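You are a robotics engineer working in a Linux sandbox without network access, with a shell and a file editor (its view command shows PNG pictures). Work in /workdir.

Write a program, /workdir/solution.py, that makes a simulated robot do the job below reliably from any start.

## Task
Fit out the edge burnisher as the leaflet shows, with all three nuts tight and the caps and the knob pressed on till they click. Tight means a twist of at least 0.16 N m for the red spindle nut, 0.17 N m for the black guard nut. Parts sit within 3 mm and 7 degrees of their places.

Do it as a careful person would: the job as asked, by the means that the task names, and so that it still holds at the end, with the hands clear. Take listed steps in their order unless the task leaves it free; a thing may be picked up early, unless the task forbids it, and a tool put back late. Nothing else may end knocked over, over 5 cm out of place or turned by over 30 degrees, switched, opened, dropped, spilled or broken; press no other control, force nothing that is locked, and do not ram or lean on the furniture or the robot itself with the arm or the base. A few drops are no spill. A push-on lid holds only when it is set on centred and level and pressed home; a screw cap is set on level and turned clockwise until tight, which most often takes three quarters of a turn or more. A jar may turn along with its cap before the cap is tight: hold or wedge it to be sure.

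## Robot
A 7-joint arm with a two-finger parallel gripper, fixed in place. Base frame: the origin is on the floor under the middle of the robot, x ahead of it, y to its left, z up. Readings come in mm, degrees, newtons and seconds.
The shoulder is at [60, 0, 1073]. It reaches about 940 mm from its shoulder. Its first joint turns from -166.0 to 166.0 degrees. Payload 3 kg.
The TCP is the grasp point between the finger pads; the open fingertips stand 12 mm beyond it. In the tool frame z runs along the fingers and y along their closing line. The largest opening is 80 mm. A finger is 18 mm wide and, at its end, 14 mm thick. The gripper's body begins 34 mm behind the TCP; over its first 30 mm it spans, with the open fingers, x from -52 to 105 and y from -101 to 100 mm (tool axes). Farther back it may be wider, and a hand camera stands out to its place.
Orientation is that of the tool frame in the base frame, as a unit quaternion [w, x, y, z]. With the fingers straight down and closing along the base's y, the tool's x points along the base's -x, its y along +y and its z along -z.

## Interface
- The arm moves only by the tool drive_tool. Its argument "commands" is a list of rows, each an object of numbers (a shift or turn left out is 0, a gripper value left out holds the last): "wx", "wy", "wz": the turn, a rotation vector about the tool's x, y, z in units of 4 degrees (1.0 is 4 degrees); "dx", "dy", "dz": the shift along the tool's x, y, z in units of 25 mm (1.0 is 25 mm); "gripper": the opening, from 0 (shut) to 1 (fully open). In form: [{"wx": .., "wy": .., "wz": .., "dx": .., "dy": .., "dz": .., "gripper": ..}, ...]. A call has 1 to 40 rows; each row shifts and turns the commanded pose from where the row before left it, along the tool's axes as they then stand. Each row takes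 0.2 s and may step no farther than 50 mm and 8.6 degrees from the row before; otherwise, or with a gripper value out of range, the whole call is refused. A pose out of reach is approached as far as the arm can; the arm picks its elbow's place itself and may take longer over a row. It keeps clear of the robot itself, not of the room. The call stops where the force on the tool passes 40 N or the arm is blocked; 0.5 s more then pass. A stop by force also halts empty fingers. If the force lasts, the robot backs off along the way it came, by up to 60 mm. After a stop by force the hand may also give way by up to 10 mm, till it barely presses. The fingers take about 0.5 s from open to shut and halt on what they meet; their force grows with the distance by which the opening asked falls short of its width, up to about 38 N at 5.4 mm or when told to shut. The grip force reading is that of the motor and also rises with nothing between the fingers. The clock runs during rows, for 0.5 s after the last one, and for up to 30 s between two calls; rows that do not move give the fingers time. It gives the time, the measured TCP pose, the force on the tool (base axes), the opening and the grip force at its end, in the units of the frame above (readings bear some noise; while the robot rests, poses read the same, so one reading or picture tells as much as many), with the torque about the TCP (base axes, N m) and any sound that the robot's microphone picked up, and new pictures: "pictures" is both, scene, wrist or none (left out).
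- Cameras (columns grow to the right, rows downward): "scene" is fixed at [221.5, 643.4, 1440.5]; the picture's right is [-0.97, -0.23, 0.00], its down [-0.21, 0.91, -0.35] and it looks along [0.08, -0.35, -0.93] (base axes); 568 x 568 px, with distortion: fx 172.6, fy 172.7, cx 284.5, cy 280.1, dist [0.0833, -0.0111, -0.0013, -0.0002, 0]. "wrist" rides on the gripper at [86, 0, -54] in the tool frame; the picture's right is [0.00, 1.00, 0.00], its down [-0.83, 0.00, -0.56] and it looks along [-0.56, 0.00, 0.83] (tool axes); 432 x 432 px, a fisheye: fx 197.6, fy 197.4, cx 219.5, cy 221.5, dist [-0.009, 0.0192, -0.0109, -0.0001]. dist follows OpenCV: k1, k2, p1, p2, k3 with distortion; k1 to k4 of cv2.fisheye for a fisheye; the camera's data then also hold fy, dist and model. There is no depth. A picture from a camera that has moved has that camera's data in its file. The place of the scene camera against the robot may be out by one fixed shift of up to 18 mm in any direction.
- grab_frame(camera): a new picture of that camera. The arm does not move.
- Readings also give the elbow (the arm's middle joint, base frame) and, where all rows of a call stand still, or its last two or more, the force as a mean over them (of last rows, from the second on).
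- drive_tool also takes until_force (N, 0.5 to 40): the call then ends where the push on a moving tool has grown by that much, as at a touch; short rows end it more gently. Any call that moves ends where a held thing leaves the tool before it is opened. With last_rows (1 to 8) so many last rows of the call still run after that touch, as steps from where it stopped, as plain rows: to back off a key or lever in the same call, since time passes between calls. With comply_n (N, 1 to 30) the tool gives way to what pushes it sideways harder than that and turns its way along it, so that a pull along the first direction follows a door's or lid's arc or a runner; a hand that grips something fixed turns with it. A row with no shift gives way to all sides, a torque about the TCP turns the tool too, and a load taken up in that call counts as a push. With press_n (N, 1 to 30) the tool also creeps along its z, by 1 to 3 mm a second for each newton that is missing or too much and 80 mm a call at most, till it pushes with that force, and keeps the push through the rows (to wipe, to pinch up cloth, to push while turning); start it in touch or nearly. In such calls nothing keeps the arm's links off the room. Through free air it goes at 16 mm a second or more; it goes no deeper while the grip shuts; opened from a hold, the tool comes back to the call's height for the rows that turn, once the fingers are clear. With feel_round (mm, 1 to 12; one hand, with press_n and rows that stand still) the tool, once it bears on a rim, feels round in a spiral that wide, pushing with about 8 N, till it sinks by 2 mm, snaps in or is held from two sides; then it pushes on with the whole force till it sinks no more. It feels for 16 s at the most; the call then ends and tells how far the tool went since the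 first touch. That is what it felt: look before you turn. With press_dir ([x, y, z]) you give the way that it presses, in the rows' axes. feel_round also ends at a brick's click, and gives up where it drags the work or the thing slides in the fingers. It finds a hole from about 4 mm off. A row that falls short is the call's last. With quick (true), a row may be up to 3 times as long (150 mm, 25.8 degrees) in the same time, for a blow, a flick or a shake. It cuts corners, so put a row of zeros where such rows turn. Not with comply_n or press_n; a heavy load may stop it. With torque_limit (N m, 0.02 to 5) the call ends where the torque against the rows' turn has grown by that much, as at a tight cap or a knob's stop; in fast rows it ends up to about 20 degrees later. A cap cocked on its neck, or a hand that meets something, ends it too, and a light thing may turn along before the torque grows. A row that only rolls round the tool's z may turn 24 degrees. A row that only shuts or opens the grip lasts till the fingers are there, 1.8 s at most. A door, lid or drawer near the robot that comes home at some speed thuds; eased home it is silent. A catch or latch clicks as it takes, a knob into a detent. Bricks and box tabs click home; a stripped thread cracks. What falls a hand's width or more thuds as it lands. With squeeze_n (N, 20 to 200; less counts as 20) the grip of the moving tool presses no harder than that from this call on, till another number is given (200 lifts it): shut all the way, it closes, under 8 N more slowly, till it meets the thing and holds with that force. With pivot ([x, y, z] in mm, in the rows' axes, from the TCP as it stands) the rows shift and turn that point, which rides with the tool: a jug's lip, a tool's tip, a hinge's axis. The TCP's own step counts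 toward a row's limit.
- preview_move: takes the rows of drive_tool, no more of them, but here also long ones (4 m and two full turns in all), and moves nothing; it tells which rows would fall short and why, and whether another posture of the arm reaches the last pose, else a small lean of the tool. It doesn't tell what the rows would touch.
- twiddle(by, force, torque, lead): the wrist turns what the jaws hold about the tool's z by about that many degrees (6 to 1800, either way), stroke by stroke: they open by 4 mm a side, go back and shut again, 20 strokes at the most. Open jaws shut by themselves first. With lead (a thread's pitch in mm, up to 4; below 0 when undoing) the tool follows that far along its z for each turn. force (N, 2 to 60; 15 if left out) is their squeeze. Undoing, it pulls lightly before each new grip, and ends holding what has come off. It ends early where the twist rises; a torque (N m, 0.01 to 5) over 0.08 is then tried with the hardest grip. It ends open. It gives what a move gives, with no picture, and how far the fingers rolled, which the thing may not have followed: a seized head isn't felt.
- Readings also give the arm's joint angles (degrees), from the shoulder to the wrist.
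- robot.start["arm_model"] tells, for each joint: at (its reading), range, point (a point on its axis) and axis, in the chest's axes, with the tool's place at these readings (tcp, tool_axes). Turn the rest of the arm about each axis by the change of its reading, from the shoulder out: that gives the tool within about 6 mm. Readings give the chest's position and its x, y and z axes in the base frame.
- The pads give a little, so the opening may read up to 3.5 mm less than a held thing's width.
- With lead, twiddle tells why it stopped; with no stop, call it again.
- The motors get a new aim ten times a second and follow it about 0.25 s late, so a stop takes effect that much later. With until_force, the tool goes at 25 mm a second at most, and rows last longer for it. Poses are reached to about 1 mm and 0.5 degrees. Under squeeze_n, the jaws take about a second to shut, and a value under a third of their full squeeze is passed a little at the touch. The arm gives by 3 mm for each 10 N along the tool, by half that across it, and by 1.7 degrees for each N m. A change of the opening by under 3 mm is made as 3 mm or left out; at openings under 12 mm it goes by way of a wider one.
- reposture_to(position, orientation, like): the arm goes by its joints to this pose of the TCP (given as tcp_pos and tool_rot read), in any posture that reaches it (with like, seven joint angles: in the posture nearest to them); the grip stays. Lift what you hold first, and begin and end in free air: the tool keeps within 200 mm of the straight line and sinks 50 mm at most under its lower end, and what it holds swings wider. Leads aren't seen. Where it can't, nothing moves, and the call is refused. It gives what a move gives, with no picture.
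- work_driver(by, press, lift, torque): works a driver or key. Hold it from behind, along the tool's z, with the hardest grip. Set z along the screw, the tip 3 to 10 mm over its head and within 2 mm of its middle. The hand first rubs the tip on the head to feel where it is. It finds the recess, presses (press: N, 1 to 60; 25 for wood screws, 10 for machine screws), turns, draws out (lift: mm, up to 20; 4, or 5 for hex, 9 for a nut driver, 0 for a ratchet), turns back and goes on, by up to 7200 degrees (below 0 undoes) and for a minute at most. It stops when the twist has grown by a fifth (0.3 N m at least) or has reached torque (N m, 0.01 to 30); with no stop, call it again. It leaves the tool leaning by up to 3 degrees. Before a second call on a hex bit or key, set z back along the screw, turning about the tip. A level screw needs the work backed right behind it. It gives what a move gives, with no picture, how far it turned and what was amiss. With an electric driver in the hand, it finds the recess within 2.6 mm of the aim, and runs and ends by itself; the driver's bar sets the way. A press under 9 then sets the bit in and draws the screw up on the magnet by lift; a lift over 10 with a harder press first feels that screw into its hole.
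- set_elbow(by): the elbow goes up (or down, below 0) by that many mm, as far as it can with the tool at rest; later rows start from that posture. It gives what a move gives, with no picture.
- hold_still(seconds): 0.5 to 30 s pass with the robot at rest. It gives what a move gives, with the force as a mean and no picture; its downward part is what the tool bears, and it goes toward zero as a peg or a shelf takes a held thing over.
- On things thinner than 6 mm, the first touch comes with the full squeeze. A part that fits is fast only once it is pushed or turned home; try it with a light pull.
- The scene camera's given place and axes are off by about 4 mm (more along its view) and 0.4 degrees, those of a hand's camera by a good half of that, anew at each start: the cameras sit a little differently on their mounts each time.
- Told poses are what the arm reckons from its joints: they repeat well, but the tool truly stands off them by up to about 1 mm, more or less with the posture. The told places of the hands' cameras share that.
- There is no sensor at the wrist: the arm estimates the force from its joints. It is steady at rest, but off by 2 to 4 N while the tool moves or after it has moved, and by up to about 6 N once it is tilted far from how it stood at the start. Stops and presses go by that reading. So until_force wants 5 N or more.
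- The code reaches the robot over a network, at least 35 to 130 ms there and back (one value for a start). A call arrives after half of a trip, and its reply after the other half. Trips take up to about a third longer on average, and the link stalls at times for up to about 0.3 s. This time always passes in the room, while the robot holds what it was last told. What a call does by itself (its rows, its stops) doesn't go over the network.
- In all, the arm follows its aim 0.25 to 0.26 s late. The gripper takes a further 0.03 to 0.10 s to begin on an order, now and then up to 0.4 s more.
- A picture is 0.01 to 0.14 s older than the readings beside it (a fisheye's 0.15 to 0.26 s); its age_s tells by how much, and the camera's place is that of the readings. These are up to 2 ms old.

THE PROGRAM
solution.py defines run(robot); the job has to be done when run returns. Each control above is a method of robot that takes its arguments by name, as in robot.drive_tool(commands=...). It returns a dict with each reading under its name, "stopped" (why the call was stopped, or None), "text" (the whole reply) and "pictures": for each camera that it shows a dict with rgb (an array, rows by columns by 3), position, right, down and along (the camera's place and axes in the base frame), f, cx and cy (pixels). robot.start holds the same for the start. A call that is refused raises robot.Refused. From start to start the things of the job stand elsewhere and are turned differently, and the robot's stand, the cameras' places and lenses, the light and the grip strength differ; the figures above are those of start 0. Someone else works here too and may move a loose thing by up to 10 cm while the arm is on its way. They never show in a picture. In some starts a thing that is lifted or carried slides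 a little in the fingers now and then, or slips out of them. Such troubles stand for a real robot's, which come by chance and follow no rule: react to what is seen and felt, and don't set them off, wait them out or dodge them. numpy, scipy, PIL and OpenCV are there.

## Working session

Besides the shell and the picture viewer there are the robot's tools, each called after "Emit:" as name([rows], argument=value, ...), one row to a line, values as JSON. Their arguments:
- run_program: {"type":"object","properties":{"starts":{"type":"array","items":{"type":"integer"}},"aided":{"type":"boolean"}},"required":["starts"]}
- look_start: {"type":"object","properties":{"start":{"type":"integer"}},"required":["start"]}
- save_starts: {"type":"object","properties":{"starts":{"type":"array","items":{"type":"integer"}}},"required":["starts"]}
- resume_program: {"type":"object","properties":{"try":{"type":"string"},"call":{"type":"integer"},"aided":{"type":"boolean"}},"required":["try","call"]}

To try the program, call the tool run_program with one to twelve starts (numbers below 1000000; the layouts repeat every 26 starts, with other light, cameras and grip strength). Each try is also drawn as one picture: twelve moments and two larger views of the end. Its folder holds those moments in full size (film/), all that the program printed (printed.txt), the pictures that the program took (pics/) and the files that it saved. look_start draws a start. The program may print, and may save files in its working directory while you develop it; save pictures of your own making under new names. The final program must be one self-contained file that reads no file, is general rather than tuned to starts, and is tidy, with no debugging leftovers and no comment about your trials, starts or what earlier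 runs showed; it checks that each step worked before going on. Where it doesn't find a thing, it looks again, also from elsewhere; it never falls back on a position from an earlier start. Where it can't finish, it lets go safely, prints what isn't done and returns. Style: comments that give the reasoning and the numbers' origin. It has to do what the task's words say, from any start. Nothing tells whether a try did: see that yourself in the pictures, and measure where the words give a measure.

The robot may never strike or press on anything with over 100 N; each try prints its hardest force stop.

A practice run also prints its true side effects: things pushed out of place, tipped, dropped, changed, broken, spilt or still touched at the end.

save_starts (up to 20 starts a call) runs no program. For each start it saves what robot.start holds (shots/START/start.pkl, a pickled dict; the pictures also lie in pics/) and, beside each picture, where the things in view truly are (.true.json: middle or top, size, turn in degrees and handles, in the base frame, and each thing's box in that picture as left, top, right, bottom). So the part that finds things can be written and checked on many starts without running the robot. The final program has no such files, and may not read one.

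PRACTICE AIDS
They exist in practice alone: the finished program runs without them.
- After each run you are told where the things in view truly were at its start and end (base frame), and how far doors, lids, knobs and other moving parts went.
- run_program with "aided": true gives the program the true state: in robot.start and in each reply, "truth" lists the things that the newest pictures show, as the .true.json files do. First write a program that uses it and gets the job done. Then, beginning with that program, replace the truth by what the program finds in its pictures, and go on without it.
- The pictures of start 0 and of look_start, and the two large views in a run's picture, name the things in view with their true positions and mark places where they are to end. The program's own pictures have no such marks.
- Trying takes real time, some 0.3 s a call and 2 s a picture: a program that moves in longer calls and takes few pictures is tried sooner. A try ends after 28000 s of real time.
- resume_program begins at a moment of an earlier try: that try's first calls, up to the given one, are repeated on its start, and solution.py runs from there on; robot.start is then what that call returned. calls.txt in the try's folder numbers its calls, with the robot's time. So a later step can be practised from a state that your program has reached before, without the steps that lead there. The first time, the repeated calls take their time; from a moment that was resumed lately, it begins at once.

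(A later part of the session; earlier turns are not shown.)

```bash
cd /workdir; cat src/a_geo.py src/b_arm.py src/f_bench.py
```

```text
import copy
import math
from collections import Counter, namedtuple
from contextlib import suppress
from functools import cached_property

import cv2
import numpy as np
from scipy import ndimage
from scipy.spatial.transform import Rotation

UP = np.array([0.0, 0.0, 1.0])
TABLE = 740.0           # height of the bench top
DECK = 800.0            # height of the burnisher's top face


class Trouble(Exception):
    """A step did not go as planned; the caller may look again and retry."""


class OutOfReach(Trouble):
    """The arm fell short of a pose, or was blocked."""


class Misjudged(Trouble):
    """From close up, a part turned out to stand another way round."""


# ---------------------------------------------------------------- geometry

def rotz(deg):
    c, s = math.cos(math.radians(deg)), math.sin(math.radians(deg))
    return np.array([[c, -s, 0], [s, c, 0], [0, 0, 1]])


def roty(deg):
    c, s = math.cos(math.radians(deg)), math.sin(math.radians(deg))
    return np.array([[c, 0, s], [0, 1, 0], [-s, 0, c]])


def heading(deg):
    return rotz(deg)[:, 0]


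def bearing(v):
    return math.degrees(math.atan2(v[1], v[0]))


def wrap(deg, middle=0.0):
    return (deg - middle + 180) % 360 - 180 + middle


def unit(v):
    return v / (np.linalg.norm(v, axis=-1, keepdims=True) + 1e-9)


def dot(a, b):
    return (a * b).sum(-1)


def flat(v):
    return math.hypot(v[0], v[1])


def at_height(p, z):
    return np.array([p[0], p[1], z], float)


def hand_axes(yaw, lean=0.0):
    """Fingers down and closing level, the camera looking toward `yaw`.
    A positive lean lifts the camera and points the fingers to its side."""
    return rotz(yaw) @ np.diag([-1.0, 1.0, -1.0]) @ roty(lean)


def yaw_and_lean(axes):
    yaw = bearing(axes[:, 1]) - 90
    return yaw, math.degrees(math.atan2(-axes[:, 2] @ heading(yaw), -axes[2, 2]))


def fingertip(lean):
    """How far the lowest corner of a finger hangs under the TCP."""
    return 12 * math.cos(math.radians(lean)) + 9.5 * abs(math.sin(math.radians(lean)))


# ---------------------------------------------------------------- the arm

class Arm:
    """Drives the tool to poses. Rows are relative to the commanded pose, so that is tracked here."""

    def __init__(self, robot):
        self.robot = robot
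        self.reply = robot.start
        self.shoulder = np.array(robot.start["chest position"]) + robot.start["arm_model"]["point"][0]
        self.opening = self.width
        self.sounds = []
        self.adopt()
        self.front = bearing(self.p - self.shoulder)

    def measured(self):
        w, x, y, z = self.reply["tool_rot"]
        return np.array(self.reply["tcp_pos"], float), Rotation.from_quat([x, y, z, w]).as_matrix()

    def adopt(self):
        self.p, self.axes = self.measured()

    @property
    def width(self):
        return self.reply["gripper_width"]

    def note(self, reply):
        self.reply = reply
        self.sounds += [line for line in reply["text"].split("\n") if line.startswith("heard")]
        return reply

    def posture(self, p, axes):
        """For tool poses reached with the elbow up: wrist centre, forearm direction, joint angles, and
        the room left to the arm's limits (about mm or degrees, negative when out of reach).
        The link lengths and the elbow's offsets (as angles) are those of arm_model."""
        upper, fore = 326.6, 392.8
        # The wrist centre lies on a circle round the tool's axis; the last joint's angle says where.
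        roll = np.radians(np.arange(-224.0, 135, 4))
        x, y, z = (axes[..., None, :, i] for i in range(3))
        link = y * np.sin(roll)[:, None] - x * np.cos(roll)[:, None]
        wrist = p[..., None, :] - 207 * z - 88 * link - self.shoulder
        span = np.linalg.norm(wrist, axis=-1)
        out = unit(wrist)
        dip = np.arccos(np.clip((span ** 2 + fore ** 2 - upper ** 2) / (2 * span * fore), -1, 1)) + 0.212
        forearm = out * np.cos(dip)[..., None] - unit(UP - out * out[..., 2:]) * np.sin(dip)[..., None]
        slope, side, hinge = np.arccos(out[..., 2]), unit(np.cross(UP, out)), np.cross(link, z)
        lift = slope - np.arccos(np.clip((span ** 2 + upper ** 2 - fore ** 2) / (2 * span * upper), -1, 1)) - 0.255
        q = np.degrees(np.stack([np.arctan2(out[..., 1], out[..., 0]), lift, 0 * lift, slope + dip - lift,
                                 np.arctan2(dot(np.cross(side, hinge), forearm), dot(side, hinge)),
                                 np.arctan2(dot(forearm, link), dot(forearm, z)), roll + 0 * lift], -1))
        # With the forearm nearly in line with the tool, the wrist flips unless it is level.
        room = np.min([717 - span, 171 - q[..., 3], q[..., 5] + 23, 170 - q[..., 5], 158 - abs(q[..., 6] + 45),
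                       np.maximum(q[..., 5] - 8, 40 - abs(q[..., 4]))], 0)
        # The wrist's hinge has to stand square to the forearm; of the two ways, take the unflipped one.
        best = np.argmax(0.1 * dot(hinge, side) - abs(dot(hinge, forearm)), -1)[..., None, None]
        wrist, forearm, q, room = (np.take_along_axis(a, best, -2)[..., 0, :] for a in (wrist, forearm, q, room[..., None]))
        return wrist + self.shoulder, forearm, q, room[..., 0]

    def room(self, p, axes):
        """The room left at tool poses, and on the way there: from above, and with the hand upright at first,
        where the last joint alone has to make the turn."""
        _, _, q, room = self.posture(p, axes)
        out, side = p - self.shoulder, axes[..., 1]
        turn = wrap(np.degrees(np.arctan2(-side[:, 0], side[:, 1]) - np.arctan2(out[:, 1], out[:, 0])), -q[:, 6])
        return np.min([room, self.posture(p * [1, 1, 0] + 960 * UP, axes)[3], 167 - abs(turn - 45)], 0)

    def reposture(self, poses):
        """Goes by the joints to the elbow-up posture of the first of these poses that the robot accepts."""
        for p, axes in poses:
            x, y, z, w = map(float, Rotation.from_matrix(axes).as_quat())
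            with suppress(self.robot.Refused):
                self.note(self.robot.reposture_to(position=p.tolist(), orientation=[w, x, y, z], like=self.posture(p, axes)[2].tolist()))
                self.p, self.axes = p, axes
                return
        self.note(self.robot.set_elbow(by=200))

    def straighten(self):
        """Rows let the upper arm twist away bit by bit until poses fall out of reach; this undoes it.
        The tool dips on the way, by under a millimetre for each degree, so it rises first."""
        twist = abs(self.reply["joint angles"][2])
        if twist > 20:
            self.go(self.p + 0.7 * twist * UP)
            self.reposture([(self.p, self.axes)])

    def untangle(self):
        """After falling short: up and in as far as it can, and then by the joints to an easy posture."""
        turn, radius = self.polar(self.p, self.axes)[:2]
        with suppress(OutOfReach):
            self.go(at_height(self.p + (np.clip(radius, 450, 600) - radius) * heading(turn), max(self.p[2] + 100, 1050)))
        self.reposture(self.from_polar(turn + np.clip(self.front - turn, -inward, inward), 520, z, yaw, 0)
                       for z in (1080, 1200) for yaw in (45, -45, 135, -100) for inward in (20, 0, 45))

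    def rows(self, poses, step=45.0, turn=8.0):
        """Rows through the poses in straight legs, each with the pose that it leads to."""
        p, axes, out = self.p, self.axes, []
        for goal, goal_axes in poses:
            spin = Rotation.from_matrix(axes.T @ goal_axes).as_rotvec(degrees=True)
            n = max(1, math.ceil(np.linalg.norm(goal - p) / step), math.ceil(np.linalg.norm(spin) / turn))
            shift = (goal - p) / n
            for _ in range(n):
                numbers = [*(axes.T @ shift / 25), *(spin / n / 4)]
                p, axes = p + shift, axes @ Rotation.from_rotvec(spin / n, degrees=True).as_matrix()
                out.append((dict(zip(("dx", "dy", "dz", "wx", "wy", "wz"), map(float, numbers))), p, axes))
        return out

    def follow(self, poses, step=45.0, opening=None, rest=False, turn=8.0, **options):
        """Moves through free air; anything that ends the move early is trouble."""
        rows = self.rows(poses + poses[-1:] * rest, step, turn)
        if opening is not None and opening != self.opening:
            rows[0][0]["gripper"] = opening / 80
            self.opening = opening
        for i in range(0, len(rows), 40):
            reply = self.note(self.robot.drive_tool(commands=[r[0] for r in rows[i:i + 40]], **options))
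            if reply["stopped"] or "out of reach" in reply["text"]:
                self.adopt()
                why = (reply["stopped"] or "a pose is out of reach").split(";")[0]
                raise OutOfReach(why) if "reach" in why or "blocked" in why else Trouble(why)
            self.p, self.axes = rows[i:i + 40][-1][1:]
        if rest:    # The tool rests within a millimetre of its aim, so the reading slowly cures any error in the tracking.
            p, axes = self.measured()
            self.p = self.p + 0.3 * (p - self.p)
            self.axes = self.axes @ Rotation.from_rotvec(0.3 * Rotation.from_matrix(self.axes.T @ axes).as_rotvec()).as_matrix()

    def go(self, p, axes=None, **options):
        self.follow([(np.array(p, float), self.axes if axes is None else axes)], **options)

    def settle(self, p, axes, point):
        """Brings a point of the tool to within a quarter of a millimetre of where the pose puts it.
        The joints stick by up to a millimetre, so each correction comes with a small hop."""
        self.go(p, axes, step=15, rest=True)
        for _ in range(6):
            at, now = self.measured()
            miss, twist = p + axes @ point - at - now @ point, Rotation.from_matrix(axes @ now.T).as_rotvec()
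            if flat(miss) < 0.25 and np.linalg.norm(twist) < math.radians(0.35):
                break
            turn = Rotation.from_rotvec(0.7 * twist).as_matrix()
            goal = self.p + 0.8 * at_height(miss, 0) + self.axes @ point - turn @ self.axes @ point
            self.follow([(self.p + 2 * UP, self.axes), (goal, turn @ self.axes)], rest=True)

    def touch(self, shift, force=7.0, step=2.0):
        """Moves slowly by `shift` unless it meets something; tells whether it did."""
        start, way, rows = self.p, unit(shift), self.rows([(self.p + shift, self.axes)], step)
        for i in range(0, len(rows), 40):
            reply = self.note(self.robot.drive_tool(commands=[r[0] for r in rows[i:i + 40]], until_force=force))
            if reply["stopped"]:
                self.p = start + way * ((self.measured()[0] - start) @ way)
                return True
        self.p = start + shift
        return False

    def press(self, force, seconds=2.0, **options):
        """Pushes straight down."""
        self.note(self.robot.drive_tool(commands=[{}] * round(seconds / 0.2), press_n=force,
                                        press_dir=(-self.axes[2]).tolist(), **options))
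        self.adopt()

    def wind(self, p, axes, torque):
        """Turns slowly toward a pose; tells whether the twist against it grew by `torque`."""
        rows = self.rows([(p, axes)], turn=2)
        reply = self.note(self.robot.drive_tool(commands=[r[0] for r in rows], torque_limit=torque))
        self.p, self.axes = self.measured() if reply["stopped"] else (p, axes)
        return "torque" in (reply["stopped"] or "")

    def jaws(self, opening):
        self.opening = opening
        self.note(self.robot.drive_tool(commands=[{"gripper": opening / 80}, {}, {}]))

    def pinch(self, width, squeeze):
        """Shuts on something about `width` wide, in the smallest steps that the fingers make, so as not to strike it."""
        steps = [{"gripper": max(width + more, 0) / 80} for more in (6, 3, 0, -3) if 12 < width + more < self.opening]
        self.opening = 0
        self.note(self.robot.drive_tool(commands=steps + [{"gripper": 0}, {}, {}], squeeze_n=squeeze))

    def polar(self, p, axes):
        """Bearing and distance from the shoulder, height, yaw against that bearing (unwrapped
        as the last joint has it) and lean."""
        yaw, lean = yaw_and_lean(axes)
        turn, roll = bearing(p - self.shoulder), self.posture(p, axes)[2][6]
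        return np.array([turn, flat(p - self.shoulder), p[2], wrap(yaw - turn, -roll), lean])

    def from_polar(self, turn, radius, z, yaw, lean):
        return at_height(self.shoulder + radius * heading(turn), z), hand_axes(turn + yaw, lean)

    def arc(self, stops):
        """Poses between polar stops: these keep off the robot's own column and the wrist's end stop."""
        poses = []
        for a, b in zip(stops, stops[1:]):
            d = b - a
            length = math.hypot(math.radians(d[0]) * max(a[1], b[1]), d[1], d[2])
            n = max(1, math.ceil(length / 44), math.ceil(math.hypot(d[0] + d[3], d[4]) / 7.9))
            poses += [self.from_polar(*(a + d * (i + 1) / n)) for i in range(n)]
        return poses

    def picture(self):
        return View(self.robot.grab_frame(camera="wrist")["pictures"]["wrist"], self.width)


# ---------------------------------------------------------------- what is where, and where the hand fits

def skin(x0, x1, y0, y1, z0, z1, step):
    """Points on the faces of a box."""
    ticks = [np.linspace(a, b, math.ceil((b - a) / step) + 1) for a, b in ((x0, x1), (y0, y1), (z0, z1))]
    points = np.stack(np.meshgrid(*ticks), -1).reshape(-1, 3)
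    return points[((points == [x0, y0, z0]) | (points == [x1, y1, z1])).any(1)]


# The hand in the tool's frame, measured in the scene camera's pictures.
PALM = np.vstack([skin(-20, 20, -102, 102, -75, -34, 8), skin(-45, 45, -102, 102, -165, -75, 15),
                  skin(-53, -20, -17, 17, -75, -45, 8),                                           # the plug
                  skin(20, 70, -10, 10, -90, -69, 10), skin(70, 109, -14, 14, -90, -49, 9)])      # the camera
LENS = np.array([86, 0, -54])
FINGER = np.vstack([skin(-9.5, 9.5, 0, 14.5, -7, 12, 5), skin(-9.5, 9.5, 0, 26, -34, -7, 7)])
# The forearm and wrist as balls of one radius: across along the wrist's hinge, and back from its centre.
BALL, FOREARM = 56.0, np.array([[across, back] for across in (-74, -37, 0, 37, 74) for back in (0, 60, 120, 180)])

Pose = namedtuple("Pose", "score p axes")          # of the tool; a score under zero rules it out


class Bench:
    """What is known to stand where."""

    def __init__(self, arm):
        self.arm, self.fixed, self.loose, self.spots = arm, [], [], None
        self.refuted = []       # guesses that a close look did not bear out

    @property
    def things(self):
        return self.fixed + self.loose

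    def hidden(self, thing, eye):
        middle = thing.world([[0, 0, thing.kind.height / 2]])
        return any(t.kind.hides(t.local(middle), t.local(eye))[0] for t in self.fixed if t.kind in (BURNISHER, GUARD, LEAFLET))

    def views_of(self, thing, views):
        """The four nearest views that have a free sight of it."""
        middle = thing.world([0, 0, thing.kind.height / 2])
        views = sorted((v for v in views if v.clear(v.project(middle))), key=lambda v: np.linalg.norm(v.p - middle))
        return [v for v in views[:8] if not self.hidden(thing, v.p)][:4]

    def identify(self, survey, wanted):
        """Fits each guess to the views and keeps the best ones that do not overlap, as many of each kind as wanted.
        Things that are still where they were come first. Returns the others, which may have fallen."""
        def rated(guesses, tolerance=2.5):
            for guess in guesses:
                views = self.views_of(guess, survey.views)
                if views and guess.off_colour(views) < tolerance:
                    share = guess.refit(views, 4 if guess.kind.round else 8)
                    yield share - 0.15 * max(0, guess.off_colour(views) - 0.8), guess

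        def keep(found, least=0.2):
            def rank(score, thing):
                return 0.2 * sum(t.kind is thing.kind and flat(t.p - thing.p) < 8 for t in self.refuted) - score

            for score, thing in sorted(found, key=lambda f: rank(*f)):
                if score > least and left[thing.kind.upright] and not any(other.overlaps(thing) for other in self.loose):
                    left[thing.kind.upright] -= 1
                    self.loose.append(thing)

        known, left, self.loose = self.loose, Counter([*wanted, BLOCK]), []
        keep(rated(known or survey.guesses(set(left))), 0.3)
        count, kinds = len(self.loose), set(+left)
        keep([*rated(survey.guesses(kinds)), *rated(survey.dropped_guesses(kinds if known else (), self.things)),
              *rated(survey.close_guesses([kind for kind in kinds if kind.round], self.things), 1.2)])
        return self.loose[count:]

    def refute(self, thing):
        self.loose.remove(thing)
        self.refuted.append(thing)

    def clearance(self, p, axes, opening, things, load=None):
        """For tool poses: how far the hand, the wrist and a load (points in the tool's frame) stay from
        the things. Heights are known better than places, so they count double."""
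        finger = FINGER + [0, opening / 2, 0]
        hand = np.vstack([PALM, finger, finger * [1, -1, 1]] + ([] if load is None else [load]))
        wrist, forearm, _, _ = self.arm.posture(p, axes)
        hinge = unit(np.cross(p - wrist, axes[..., 2]))
        points = np.concatenate([p[:, None] + np.vstack([hand, -185 * UP, -245 * UP]) @ axes.transpose(0, 2, 1),
                                 wrist[:, None] + FOREARM @ np.stack([hinge, -forearm], 1)], 1)
        radii = np.where(np.arange(points.shape[1]) < len(hand), 0, BALL)
        least = np.where((points[..., 2] - radii).min(1) < TABLE + 1, -1.0, 50.0)
        for thing in things:
            i, j = np.nonzero(points[..., 2] - radii < thing.p[2] + thing.kind.height + 25)
            near = np.hypot(*(points[i, j, :2] - thing.p[:2]).T) < thing.kind.radius + radii[j] + 50
            if near.any():
                i, j = i[near], j[near]
                beside, _, above = gaps(thing.local(points[i, j]), thing.kind.solids)
                gap = np.where(radii[j, None], np.hypot(beside.clip(0), above.clip(0)) - BALL, np.maximum(beside, 2 * above))
                np.minimum.at(least, i, gap.min(1))
        return least

    def poses(self, way, grip, lean, things):
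        """For each direction of a grip, the tool's pose at the last of the part's poses `way`, rated by
        the worst of them: 3 mm of clearance are needed (1 for a rough grip) and 14 are plenty; spare reach counts too."""
        scores = []
        for part in way:
            p = np.tile(part.world(grip.point(lean)), (len(grip.yaws), 1))
            axes = np.array([hand_axes(part.yaw + yaw, lean) for yaw in grip.yaws])
            room = self.arm.room(p, axes)
            clear, ok = np.zeros(len(p)), room > 2
            if ok.any():
                clear[ok] = self.clearance(p[ok], axes[ok], grip.opening, things)
                clear[ok] *= self.clearance(p[ok], axes[ok], grip.opening, [part]) > 2
            scores.append(np.where(clear > (0.9 if grip.rough else 2.9), np.minimum(clear, 14) + 0.15 * np.minimum(room, 30), -1))
        return [Pose(*pose) for pose in zip(np.min(scores, 0), p, axes)]
```

```bash
cd /workdir; cat src/d_parts.py src/e_find.py
```

```text
# ---------------------------------------------------------------- the things
# A shape is a few upright solids, each x, y, half length, half width, radius, bottom, top.
# The sizes were measured in close-up pictures from several sides.

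def tier(radius, low, high, x=0.0, y=0.0):
    return [x, y, 0, 0, radius, low, high]


def box(x0, x1, y0, y1, low, high):
    return [(x0 + x1) / 2, (y0 + y1) / 2, (x1 - x0) / 2, (y1 - y0) / 2, 0, low, high]


def gaps(points, solids):
    """How far points lie beside, below and above each solid."""
    x, y, a, b, radius, low, high = solids.T
    dx, dy, z = abs(points[..., :1] - x) - a, abs(points[..., 1:2] - y) - b, points[..., 2:]
    return np.hypot(np.maximum(dx, 0), np.maximum(dy, 0)) + np.minimum(np.maximum(dx, dy), 0) - radius, low - z, z - high


class Grip(namedtuple("Grip", "x y tips yaws width highest rough", defaults=[0, False])):
    """A way to hold a part: where the TCP goes in its frame, how high the fingertips stay above its foot,
    the directions that the camera may look in, the width between the pads, and the highest that the
    fingertips could be and still hold. A rough grip is a makeshift for a tight spot, with smaller margins."""

    def point(self, lean):
        slope = 9.5 * abs(math.sin(math.radians(lean)))     # from a fingertip's middle to its lowest corner
        return [self.x, self.y, max(self.tips - slope * self.rough, 1.5) + fingertip(lean)]

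    @property
    def opening(self):
        return min(80.0, self.width + (8 if self.rough else 12))


class Kind:
    """What the parts of one kind share. `colour` is on the scale of View.colours."""

    def __init__(self, name, solids, holes=(), colour=None, grips=(), squeeze=200):
        self.name, self.solids, self.holes = name, np.array(solids, float), holes
        self.colour, self.grips, self.squeeze = colour, grips, squeeze
        self.height = self.solids[:, 6].max()
        self.radius = max(math.hypot(abs(x) + a, abs(y) + b) + r for x, y, a, b, r, _, _ in solids)
        self.round = not self.solids[:, :4].any()
        self.upright = self

    def rough_grips(self, skew, high):
        """For a part that lies against a wall: its grips, also with the part near the edge of the pads.
        Fingers that come askew need a wider opening, and square the part up as they close."""
        cos, tan, grips = math.cos(math.radians(skew)), math.tan(math.radians(skew)), []
        for grip in self.grips:
            width, tips = min(grip.width / cos + 20 * tan, 2 * self.radius), max(grip.tips, grip.highest * high)
            for yaw in {yaw + side * skew for yaw in grip.yaws if yaw < 180 for side in (1, -1)}:
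                grips += [Grip(grip.x + x, grip.y + y, tips, (yaw, yaw + 180), width, rough=True)
                          for x, y, _ in np.outer((0, 7, -7), heading(yaw))]
        return grips

    def hides(self, points, eye):
        """Which points the shape hides from `eye`."""
        rays = points[:, None] + unit(eye - points)[:, None] * np.arange(1, 2 * max(self.radius, self.height), 1.5)[:, None]
        return (np.max(gaps(rays, self.solids), 0) < -0.1).any((1, 2))

    def outline(self, eye):
        shape = [circle(*hole, 24 if hole[3] > 6 else 12) for hole in self.holes]
        for x, y, a, b, radius, low, high in self.solids:
            if radius:
                n = 24 if radius > 6 else 12
                shape += [circle(x, y, low, radius, n), circle(x, y, high, radius, n),
                          flanks(eye, x, y, low, high, radius, math.ceil((high - low) / 5))]
                continue
            corners = [np.array([x + i * a, y + j * b, 0]) for i, j in ((1, 1), (-1, 1), (-1, -1), (1, -1))]
            for c, d in zip(corners, corners[1:] + corners[:1]):
                shape += [line(c + z * UP, d + z * UP, math.ceil(flat(d - c) / 7)) for z in (low, high)]
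                shape += [line(c + low * UP, c + high * UP, math.ceil((high - low) / 7))]
        shape = np.vstack(shape)
        joints = (np.max(gaps(shape[:, :3], self.solids), 0) < 0.1).sum(1) > 1
        seen = ~self.hides(shape[:, :3], eye) & ~joints
        return shape[seen] if seen.any() else shape[:1]      # a wrong guess may enclose the camera

    @cached_property
    def core(self):
        """Points well inside the shape, whose picture shows its colour from any side."""
        points = np.random.default_rng(0).uniform([-self.radius] * 2 + [0], [self.radius] * 2 + [self.height], (4000, 3))
        return points[np.max(gaps(points, self.solids), 0).min(1) < -1][:80]


class Fallen(Kind):
    """A part, turned by `yaw` and then tipped over by `tilt`. Its frame is level, with the part's top toward y."""

    def __init__(self, part, tilt, yaw=0, hold=None):
        self.axes = Rotation.from_euler("zx", [yaw, -tilt], degrees=True).as_matrix()
        corners = np.array([[[x + i * (a + r), y + j * (b + r), z] for i in (-1, 1) for j in (-1, 1) for z in (low, high)]
                            for x, y, a, b, r, low, high in part.solids]) @ self.axes.T
        middle = self.axes[:, 2] * part.core[:, 2].mean()
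        self.foot = -at_height(middle, corners[..., 2].min())
        self.middle = middle + self.foot
        solids = [box(*np.c_[c.min(0), c.max(0)].ravel()) for c in corners + self.foot]
        # The hand rights it by a `turn`, or first lays it on its side if it stands on its head. The turn may
        # fall short by a third of the angle at which the part would topple.
        self.on_head = tilt > 135
        self.turn = tilt - 90 * self.on_head
        self.spare = math.degrees(math.atan2(part.solids[0, 4], part.height / 2)) / 3 if part.round else 5
        # It is held about where it is held when upright, and after the turn it reaches a `depth` under the TCP.
        grip = part.grips[0]
        hold = self.axes @ (hold or (0, 0, min(grip.tips + 12, part.height - 3)))
        self.depth = Rotation.from_euler("x", self.turn, degrees=True).apply(hold - corners.reshape(-1, 3))[:, 2].max()
        _, y, z = hold + self.foot
        tips = max(1.5, z - 14)
        grips = [Grip(0, y, tips, (90, 270), grip.width, z - 3)]
        if tilt == 180:
            grips = [grip._replace(tips=max(1.5, part.height - 14))]
        elif part.round:        # grips by its ends, or across any tier, only serve to get it out of a tight spot
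            _, y, z = self.axes[:, 2] * part.height / 2 + self.foot
            grips.append(Grip(0, y, tips, (0, 180), part.height, z + 3))
            for *_, radius, low, high in part.solids:
                _, y, z = self.axes[:, 2] * (low + high) / 2 + self.foot
                if radius == part.radius or high - low > 18:
                    grips.append(Grip(0, y, tips, (90, 270), 2 * radius, z - 3))
        super().__init__(part.name, solids, (), part.colour, grips, part.squeeze)
        self.upright, self.round, self.core = part, tilt == 180, part.core @ self.axes.T + self.foot

    def outline(self, eye):
        shape = self.upright.outline((eye - self.foot) @ self.axes)
        return np.c_[shape[:, :3] @ self.axes.T + self.foot, shape[:, 3:] @ self.axes.T]


def turned_part(name, tiers, bores, tips, colour, **more):
    """Tiers are radius, bottom and top; bores are the radii of the holes in its foot and in its top."""
    width, top = 2 * max(radius for radius, _, high in tiers if high > tips), tiers[-1][2]
    holes = [(0, 0, z, radius) for z, radius in zip((0, top), bores) if radius]
    return Kind(name, [tier(*t) for t in tiers], holes, colour, [Grip(0, 0, tips, range(0, 360, 10), width, top - 5)], **more)


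# Tall parts are held high, so that the fingers stay above whatever they go into.
COLLAR = turned_part("drive collar", [(17.8, 0, 9.6)], (5, 5), 1.5, (-0.12, 0.18, 0.25))
FELT = turned_part("felt wheel", [(27.9, 0, 15.8)], (4.9, 4.9), 2, (-0.09, 0.12, 0.6))
SPACER = turned_part("spacer", [(11.6, 0, 9.6)], (5, 5), 1.5, (0.12, -0.57, 0.0))
DARK = turned_part("dark wheel", [(26.5, 0, 22)], (5.1, 5.1), 2, (0.22, 0.0, -0.5))
PALE = turned_part("pale wheel", [(22.8, 0, 21.7)], (4.9, 4.9), 2, (0.11, -0.2, 0.2))
FLANGE = turned_part("top flange", [(15.9, 0, 8.8)], (5.4, 5.4), 1.5, (-0.1, 0.18, -0.55))
RED_NUT = turned_part("spindle nut", [(8, 0, 4.5), (14.5, 4.5, 15.2)], (4, 3.7), 3, (0.97, 0.07, -0.6))
NUT = turned_part("guard nut", [(7, 0, 5), (11.9, 5, 15)], (3, 2.6), 3, (-0.1, 0.18, -0.55))
AXLE = turned_part("guide axle", [(3, 0, 19), (9, 19, 27), (3.5, 27, 66)], (), 38, (-0.09, 0.14, -0.05))
SPOOL = turned_part("guide spool", [(12.8, 0, 31.8)], (3.7, 3.7), 14, (-0.09, 0.11, 0.4))
CAP = turned_part("axle cap", [(7.8, 0, 9.5), (5.2, 9.5, 13.2)], (3.5, 0), 2.5, (-0.3, 0.86, -0.45))
KNOB = turned_part("speed knob", [(13, 0, 17.2)], (3.2, 0), 3.5, (-0.13, 0.2, 0.05))
SOCKET = turned_part("wax socket", [(13.8, 0, 36)], (0, 11), 22, (0.22, -0.76, -0.45))
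WAX = turned_part("wax stick", [(10.2, 0, 51.6)], (), 34.5, (0.26, -0.82, 0.0), squeeze=20)

# These two are fitted in their first grip; the others only serve to bring them within better reach.
PAN = Kind("dust pan", [box(-32, 32, -23.3, 48.8, 0, 3), box(-35.2, -32, -26.5, 52, 0, 30), box(32, 35.2, -26.5, 52, 0, 30),
                        box(-32, 32, 48.8, 52, 0, 30), box(-32, 32, -26.5, -23.3, 0, 30),
                        box(-40, 40, -29.5, -26.5, 0, 34), box(-11.6, 11.6, -50.7, -29.5, 9, 27)],
           colour=(-0.11, 0.17, 0.15),
           grips=[Grip(0, -44, 12, (90, 270), 23.3, 20), Grip(0, -37, 12, (0, 180), 27.5, 20), Grip(0, 50.4, 14, (0, 180), 3.2, 22),
                  Grip(33.6, 12, 14, (90, 270), 3.2, 22), Grip(-33.6, 12, 14, (90, 270), 3.2, 22)])
GUARD = Kind("guard", [box(-85, 85, -15, 15, 0, 3.3), box(-27, 27, -2.5, 1.5, 3, 92),
                       box(-27, -24, -15, -2.5, 3, 92), box(24, 27, -15, -2.5, 3, 92)],
             [(-68, 0, 3.3, 3.4), (68, 0, 3.3, 3.4)], (0.11, -1.3, 0.05),
             [Grip(0, -6, 68, (90, 270), 54)] + [Grip(x, -0.5, 80, (0, 180), 4) for x in (0, 9, -9)])
BLOCK = Kind("block", [box(-45, 45, -20, 20, 0, 26)], [(-27, 0, 26, 4.4), (27, 0, 26, 4.4)], (0.04, -0.14, 0.25))

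# How a dropped part can come to rest: on its side, or on its head if that looks any different.
# Stepped parts also lie aslant on two of their edges, at the angle that these give.
FALLS = {kind: [Fallen(kind, 90)] for kind in (COLLAR, FELT, SPACER, DARK, PALE, FLANGE, SPOOL, WAX)}
FALLS |= {kind: [Fallen(kind, 90), Fallen(kind, 180)] for kind in (CAP, KNOB, SOCKET)}
FALLS |= {kind: [Fallen(kind, tilt) for tilt in (slant, 90, 180)] for kind, slant in ((RED_NUT, 35), (NUT, 45))}
FALLS |= {AXLE: [Fallen(AXLE, 98)], GUARD: [Fallen(GUARD, 98), Fallen(GUARD, 90, 180)],
          PAN: [Fallen(PAN, tilt, hold=(0, -48.5, 18)) for tilt in (90, 177)]}

# The leaflet leans back by 30 degrees from its foot, here as a flight of steps.
LEVELS = [0, 3, 6, 10, *range(20, 300, 20)]
LEAFLET = Kind("leaflet", [box(-215, 215, 0.577 * below, 200, 0, z) for below, z in zip(LEVELS, LEVELS[1:])])

# In the burnisher's frame the origin is the middle of its top; x runs to the right and y to the back.
SPINDLE, RECESS, SHAFT, GUARD_SEAT = (0, 2.5), (-124, -1), (124, -1), (0, 52.4)
STUDS, AXLE_HOLES = [(68, 52.4), (-68, 52.4)], [(75, -45), (-75, -45)]


class Housing(Kind):
    def outline(self, eye):
        """Only the crisp edges: the rim of the top, its three holes and the spindle."""
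        return np.vstack([line([-147, y, 0], [147, y, 0], 40) for y in (71, -71)]
                         + [line([x, -68, 0], [x, 68, 0], 20) for x in (150, -150)]
                         + [circle(*hole, 0, 3.3, 12) for hole in AXLE_HOLES]
                         + [circle(*RECESS, 0, 14), flanks(eye, *SPINDLE, 8, 84, 4.9, 12)])


BURNISHER = Housing("burnisher", [box(-150, 150, -71, 71, -60, 0), box(-172, 172, -14, 14, -60, -50),     # with lugs
                                  box(83, 94, 71, 108, -60, -39), tier(9, -60, -59.9, 90, 106),           # the lead
                                  tier(5, 0, 108, *SPINDLE), tier(3, 0, 11, *SHAFT)]
                    + [tier(3, 0, 18, *stud) for stud in STUDS])


class Thing:
    """Something of a kind at a pose: x, y, z of its foot, yaw, and two tilts."""

    def __init__(self, kind, p, yaw=0.0):
        self.kind, self.pose = kind, np.array([*p, yaw, 0, 0], float)

    @property
    def p(self):
        return self.pose[:3]

    @property
    def yaw(self):
        return self.pose[3]

    def world(self, points):
        return np.asarray(points, float) @ turned(self.pose).T + self.p

    def local(self, points):
        return (points - self.p) @ turned(self.pose)

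    def overlaps(self, other):
        return np.max(gaps(self.local(other.world(other.kind.core)), self.kind.solids), 0).min() < 0

    def refit(self, views, span, leeway=(1, 1, 0, 1, 0, 0)):
        """Slides it by up to `span` onto its edges in the views; returns the share of them that was found."""
        pixel = np.linalg.norm(views[0].p - self.p) / views[0].f[0]
        for reach, step in ((span, 1.5 * pixel), (pixel, pixel / 2)) if span else ():
            shifts = step * np.arange(-round(reach / step), round(reach / step) + 1)
            yaws = [0] if self.kind.round else np.degrees(shifts / self.kind.radius)
            poses = self.pose + np.stack(np.meshgrid(shifts, shifts, 0, yaws, 0, 0), -1).reshape(-1, 6)
            self.pose = poses[np.argmax(contrast(views, self.kind.outline, self.pose, poses))]
        self.pose, share = fit(views, self.kind.outline, self.pose, np.multiply(leeway, [1, 1, 1, not self.kind.round, 1, 1]))
        return share

    def in_sight(self, views):
        """How many points of its outline the views show."""
        return sum(v.clear(v.project(self.world(self.kind.outline(self.local(v.p))[:, :3]))).sum() for v in views)

    def best_reading(self, views, span, trust=1.0):
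        """Tries all the ways that the part may stand or lie here. Returns the best, and its share of edges.
        `trust` favours the readings that are like the present one: on an end, or lying about the same way."""
        part = self.kind.upright
        guesses = [Thing(kind, self.p, self.yaw + turn) for kind in (part, *FALLS[part])
                   for turn in range(0, 360, 360 if kind.round else 30 if part.round else 90)]
        shares = np.array([guess.refit(views, span) for guess in guesses])
        if part.round:
            alike = [g.kind.round == self.kind.round and abs(wrap(g.yaw - self.yaw)) < 60 for g in guesses]
            scores = shares * np.where(alike, trust, 1)
        else:
            # An open side shows the edges of a closed one and more, so their number counts. In doubt it is upright.
            scores = (shares - 0.55 * shares.max()) * [g.in_sight(views) * (1.2 if g.kind is part else 1) for g in guesses]
        log('reading', len(views), [(round(s, 2), round(n), (part, *FALLS[part]).index(g.kind), round(g.yaw - self.yaw)) for s, n, g in sorted(zip(shares, scores, guesses), key=lambda x: -x[1])[:3]].__repr__().replace('np.float64', '').replace('np.int64', ''))
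        return guesses[np.argmax(scores)], shares[np.argmax(scores)]

    def stray(self, view, shifts):
        """The shift that fits a picture best, if that is half as good again as staying put; else zero."""
        shifts = np.vstack([np.zeros(3), shifts])
        scores = contrast([view], self.kind.outline, self.pose, self.pose + np.pad(shifts, ((0, 0), (0, 3))))
        return shifts[np.argmax(scores)] * (scores.max() > 1.5 * scores[0])

    def colour(self, views):
        return np.median([np.median(v.sample(v.colours, v.project(self.world(self.kind.core))), 0) for v in views], 0)

    def off_colour(self, views):
        """How far its colour is from its kind's; up to 1 is usual. Strong tints vary more, as does brightness."""
        usual = np.array(self.kind.colour)
        spread = 0.07 + 0.22 * math.hypot(*usual[:2])
        return np.linalg.norm((self.colour(views) - usual) / [spread, spread, 0.5])


# ---------------------------------------------------------------- finding things on the bench

def find_burnisher(view):
    """A first idea of its pose from the largest green patch, or None."""
    green = view.green & view.clear(np.dstack(np.indices(view.green.shape)[::-1]))
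    labels, count = ndimage.label(ndimage.binary_opening(green, np.ones((5, 5))))
    if not count:
        return None
    patch = np.argwhere(labels == 1 + np.argmax(np.bincount(labels.ravel())[1:]))[:, ::-1]
    centre, (a, b), yaw = cv2.minAreaRect(view.on_level(patch, DECK - 5)[:, :2].astype(np.float32))
    if not 220 < max(a, b) < 400:
        return None
    yaw = yaw if a > b else yaw - 90
    return Thing(BURNISHER, at_height(centre, DECK), yaw if heading(yaw + 90)[:2] @ centre > 0 else yaw + 180)


class Survey:
    """Maps the bench and the burnisher's top from several views: a spot is taken only if hardly any
    view sees wood or green through it."""

    STEP = 2.0

    def __init__(self, views, burnisher):
        self.views, self.burnisher = views, burnisher
        self.grid = np.stack(np.meshgrid(np.arange(-640, 641, self.STEP), np.arange(-300, 400, self.STEP), 0), -1)[:, :, 0]
        beside = gaps(self.grid, BURNISHER.solids)[0]
        self.deck = beside[..., 0] < -2
        self.grid[~self.deck, 2] = TABLE - DECK
        self.low = self.taken(6)
        labels, _ = ndimage.label(~self.low & ~self.deck)
        wood = np.argwhere(labels == 1 + np.argmax(np.bincount(labels.ravel())[1:]))[:, ::-1]
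        self.top = cv2.fillConvexPoly(np.zeros(labels.shape, np.uint8), cv2.convexHull(wood.astype(np.int32)), 1) > 0
        self.open = ndimage.binary_erosion(self.top, iterations=2) & (beside.min(-1) > 4)

    def taken(self, rise):
        points, votes = self.burnisher.world(self.grid + rise * UP), []
        for view in self.views:
            pixels = view.project(points)
            steep = np.linalg.norm(points - view.p, axis=2) < 1.8 * (view.p - points)[..., 2]
            vote = np.where(self.deck, view.sample(np.float32(~view.green), pixels), view.sample(view.foreign, pixels))
            votes.append(np.where(view.clear(pixels) & steep, vote, 2))
        votes = np.sort(votes, 0)
        return np.take_along_axis(votes, (votes < 2).sum(0, keepdims=True) // 4, 0)[0] > 0.5

    def patches(self):
        labels, count = ndimage.label(ndimage.binary_opening(ndimage.binary_fill_holes(self.low & self.open), iterations=2))
        return [self.grid[labels == i + 1] for i in range(count)]

    def strays(self, things):
        """The patches, from a cap's size to a guard's, that the things do not account for."""
        rest = self.low & (self.open | self.deck)
        for thing in things:
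            beside, _, above = gaps(thing.local(self.burnisher.world(self.grid[rest])), thing.kind.solids)
            rest[rest] = ((beside > 3) | (above > -1)).all(1)
        labels, count = ndimage.label(ndimage.binary_opening(ndimage.binary_fill_holes(rest)))
        patches = [self.grid[labels == i + 1] for i in range(count)]
        return [patch for patch in patches if 80 < len(patch) * self.STEP ** 2 < 15000]

    def leaflet(self):
        """Its foot is the straight front edge of the large patch behind the burnisher."""
        patch = max(self.patches(), key=lambda points: (points[:, 1] > 100).sum())
        xs = np.unique(patch[:, 0])
        front = np.array([[x, patch[patch[:, 0] == x, 1].min(), TABLE - DECK] for x in xs])
        tries = [(abs((front - p) @ heading(yaw + 90)) < 4, yaw) for p in front[::10] for yaw in range(-40, 41)]
        on_line, yaw = max(tries, key=lambda t: t[0].sum())
        if on_line.sum() * self.STEP < 150:
            return None
        return self.standing(LEAFLET, (front[on_line][0] + front[on_line][-1]) / 2 - 4 * heading(yaw + 90), yaw)

    def standing(self, kind, point, yaw=0.0):
        return Thing(kind, self.burnisher.world(point), self.burnisher.yaw + yaw)

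    def guesses(self, kinds):
        """Things that might stand on the patches. Round ones stand where a patch is widest; white and
        steel sides can pass for wood, so the levels of an axle's collar and a spool's top count too."""
        for z, group in ((6, [k for k in kinds if k.round]), (23, {AXLE} & kinds), (31, {SPOOL} & kinds)):
            solid = ndimage.binary_fill_holes(self.taken(z) & self.open)
            depth = ndimage.gaussian_filter(ndimage.distance_transform_edt(solid), 1) * self.STEP
            labels, _ = ndimage.label(solid)
            small = np.bincount(labels.ravel())[labels] * self.STEP ** 2 < 15000
            peaks = (depth > ndimage.maximum_filter(depth, 11) - 0.3) & (depth > 2.5) & small
            labels, count = ndimage.label(peaks)
            for spot in ndimage.center_of_mass(peaks, labels, range(1, count + 1)):
                i, j = np.round(spot).astype(int)
                yield from (self.standing(k, self.grid[i, j]) for k in group if abs(k.radius - depth[i, j] - 1.5) < 4 + 0.2 * k.radius)
        for patch in self.patches():
            if 1500 < len(patch) * self.STEP ** 2 < 15000:
                for kind in (k for k in kinds if not k.round):
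                    yield from (self.standing(kind, point, yaw) for point, yaw in self.footings(kind, patch))

    def close_guesses(self, kinds, known):
        """Things that touch make one patch, so these are tried all over the patches and round their rims,
        wherever there is room for them. An axle may also hang by its collar on the block."""
        near = ndimage.binary_dilation(self.low, iterations=3) & self.top & ~self.deck
        for kind in kinds:
            for point in self.grid[::3, ::3][near[::3, ::3]]:
                guesses = [self.standing(kind, point + z * UP) for z in ((0, 7) if kind is AXLE else (0,))]
                yield from [g for g in guesses if not any(t.overlaps(g) for t in known if flat(t.p - g.p) < t.kind.radius + 30)][:1]

    def dropped_guesses(self, kinds, known):
        """Parts that might stand or lie in any way on the patches that are left, other than on a seat."""
        for patch in self.strays(known):
            if any(flat(patch.mean(0)[:2] - seat) < 8 for seat in (SPINDLE, RECESS, SHAFT, GUARD_SEAT, *STUDS, *AXLE_HOLES)):
                continue
            for kind in (k for part in kinds if part in FALLS for k in (part, *FALLS[part])):
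                footings = [(patch.mean(0), 0)] if kind.round else self.footings(kind, patch, 6)
                yield from (self.standing(kind, point, yaw) for point, yaw in footings)

    def spots(self):
        """Places on the bench top, well away from its edges and no farther out than the kit is laid."""
        inner = ndimage.distance_transform_edt(np.pad(self.top, 1))[1:-1, 1:-1] * self.STEP > 70
        return self.burnisher.world(self.grid[::10, ::10][(inner & ~self.deck & (abs(self.grid[..., 0]) < 520))[::10, ::10]])

    def footings(self, kind, patch, sectors=2):
        """For each sector of directions, the pose in which the kind's footprint covers a patch best."""
        patch, best = patch[::3 if len(patch) > 300 else 1], []
        for yaws in np.split(np.arange(0, 360, 4), sectors):
            tries = [(patch.mean(0) + shift * heading(yaw + 90), yaw) for yaw in yaws for shift in range(-16, 17, 4)]
            best.append(max(tries, key=lambda t: (gaps((patch - t[0]) @ rotz(t[1]), kind.solids)[0].min(1) < 1).sum()))
        return best
```

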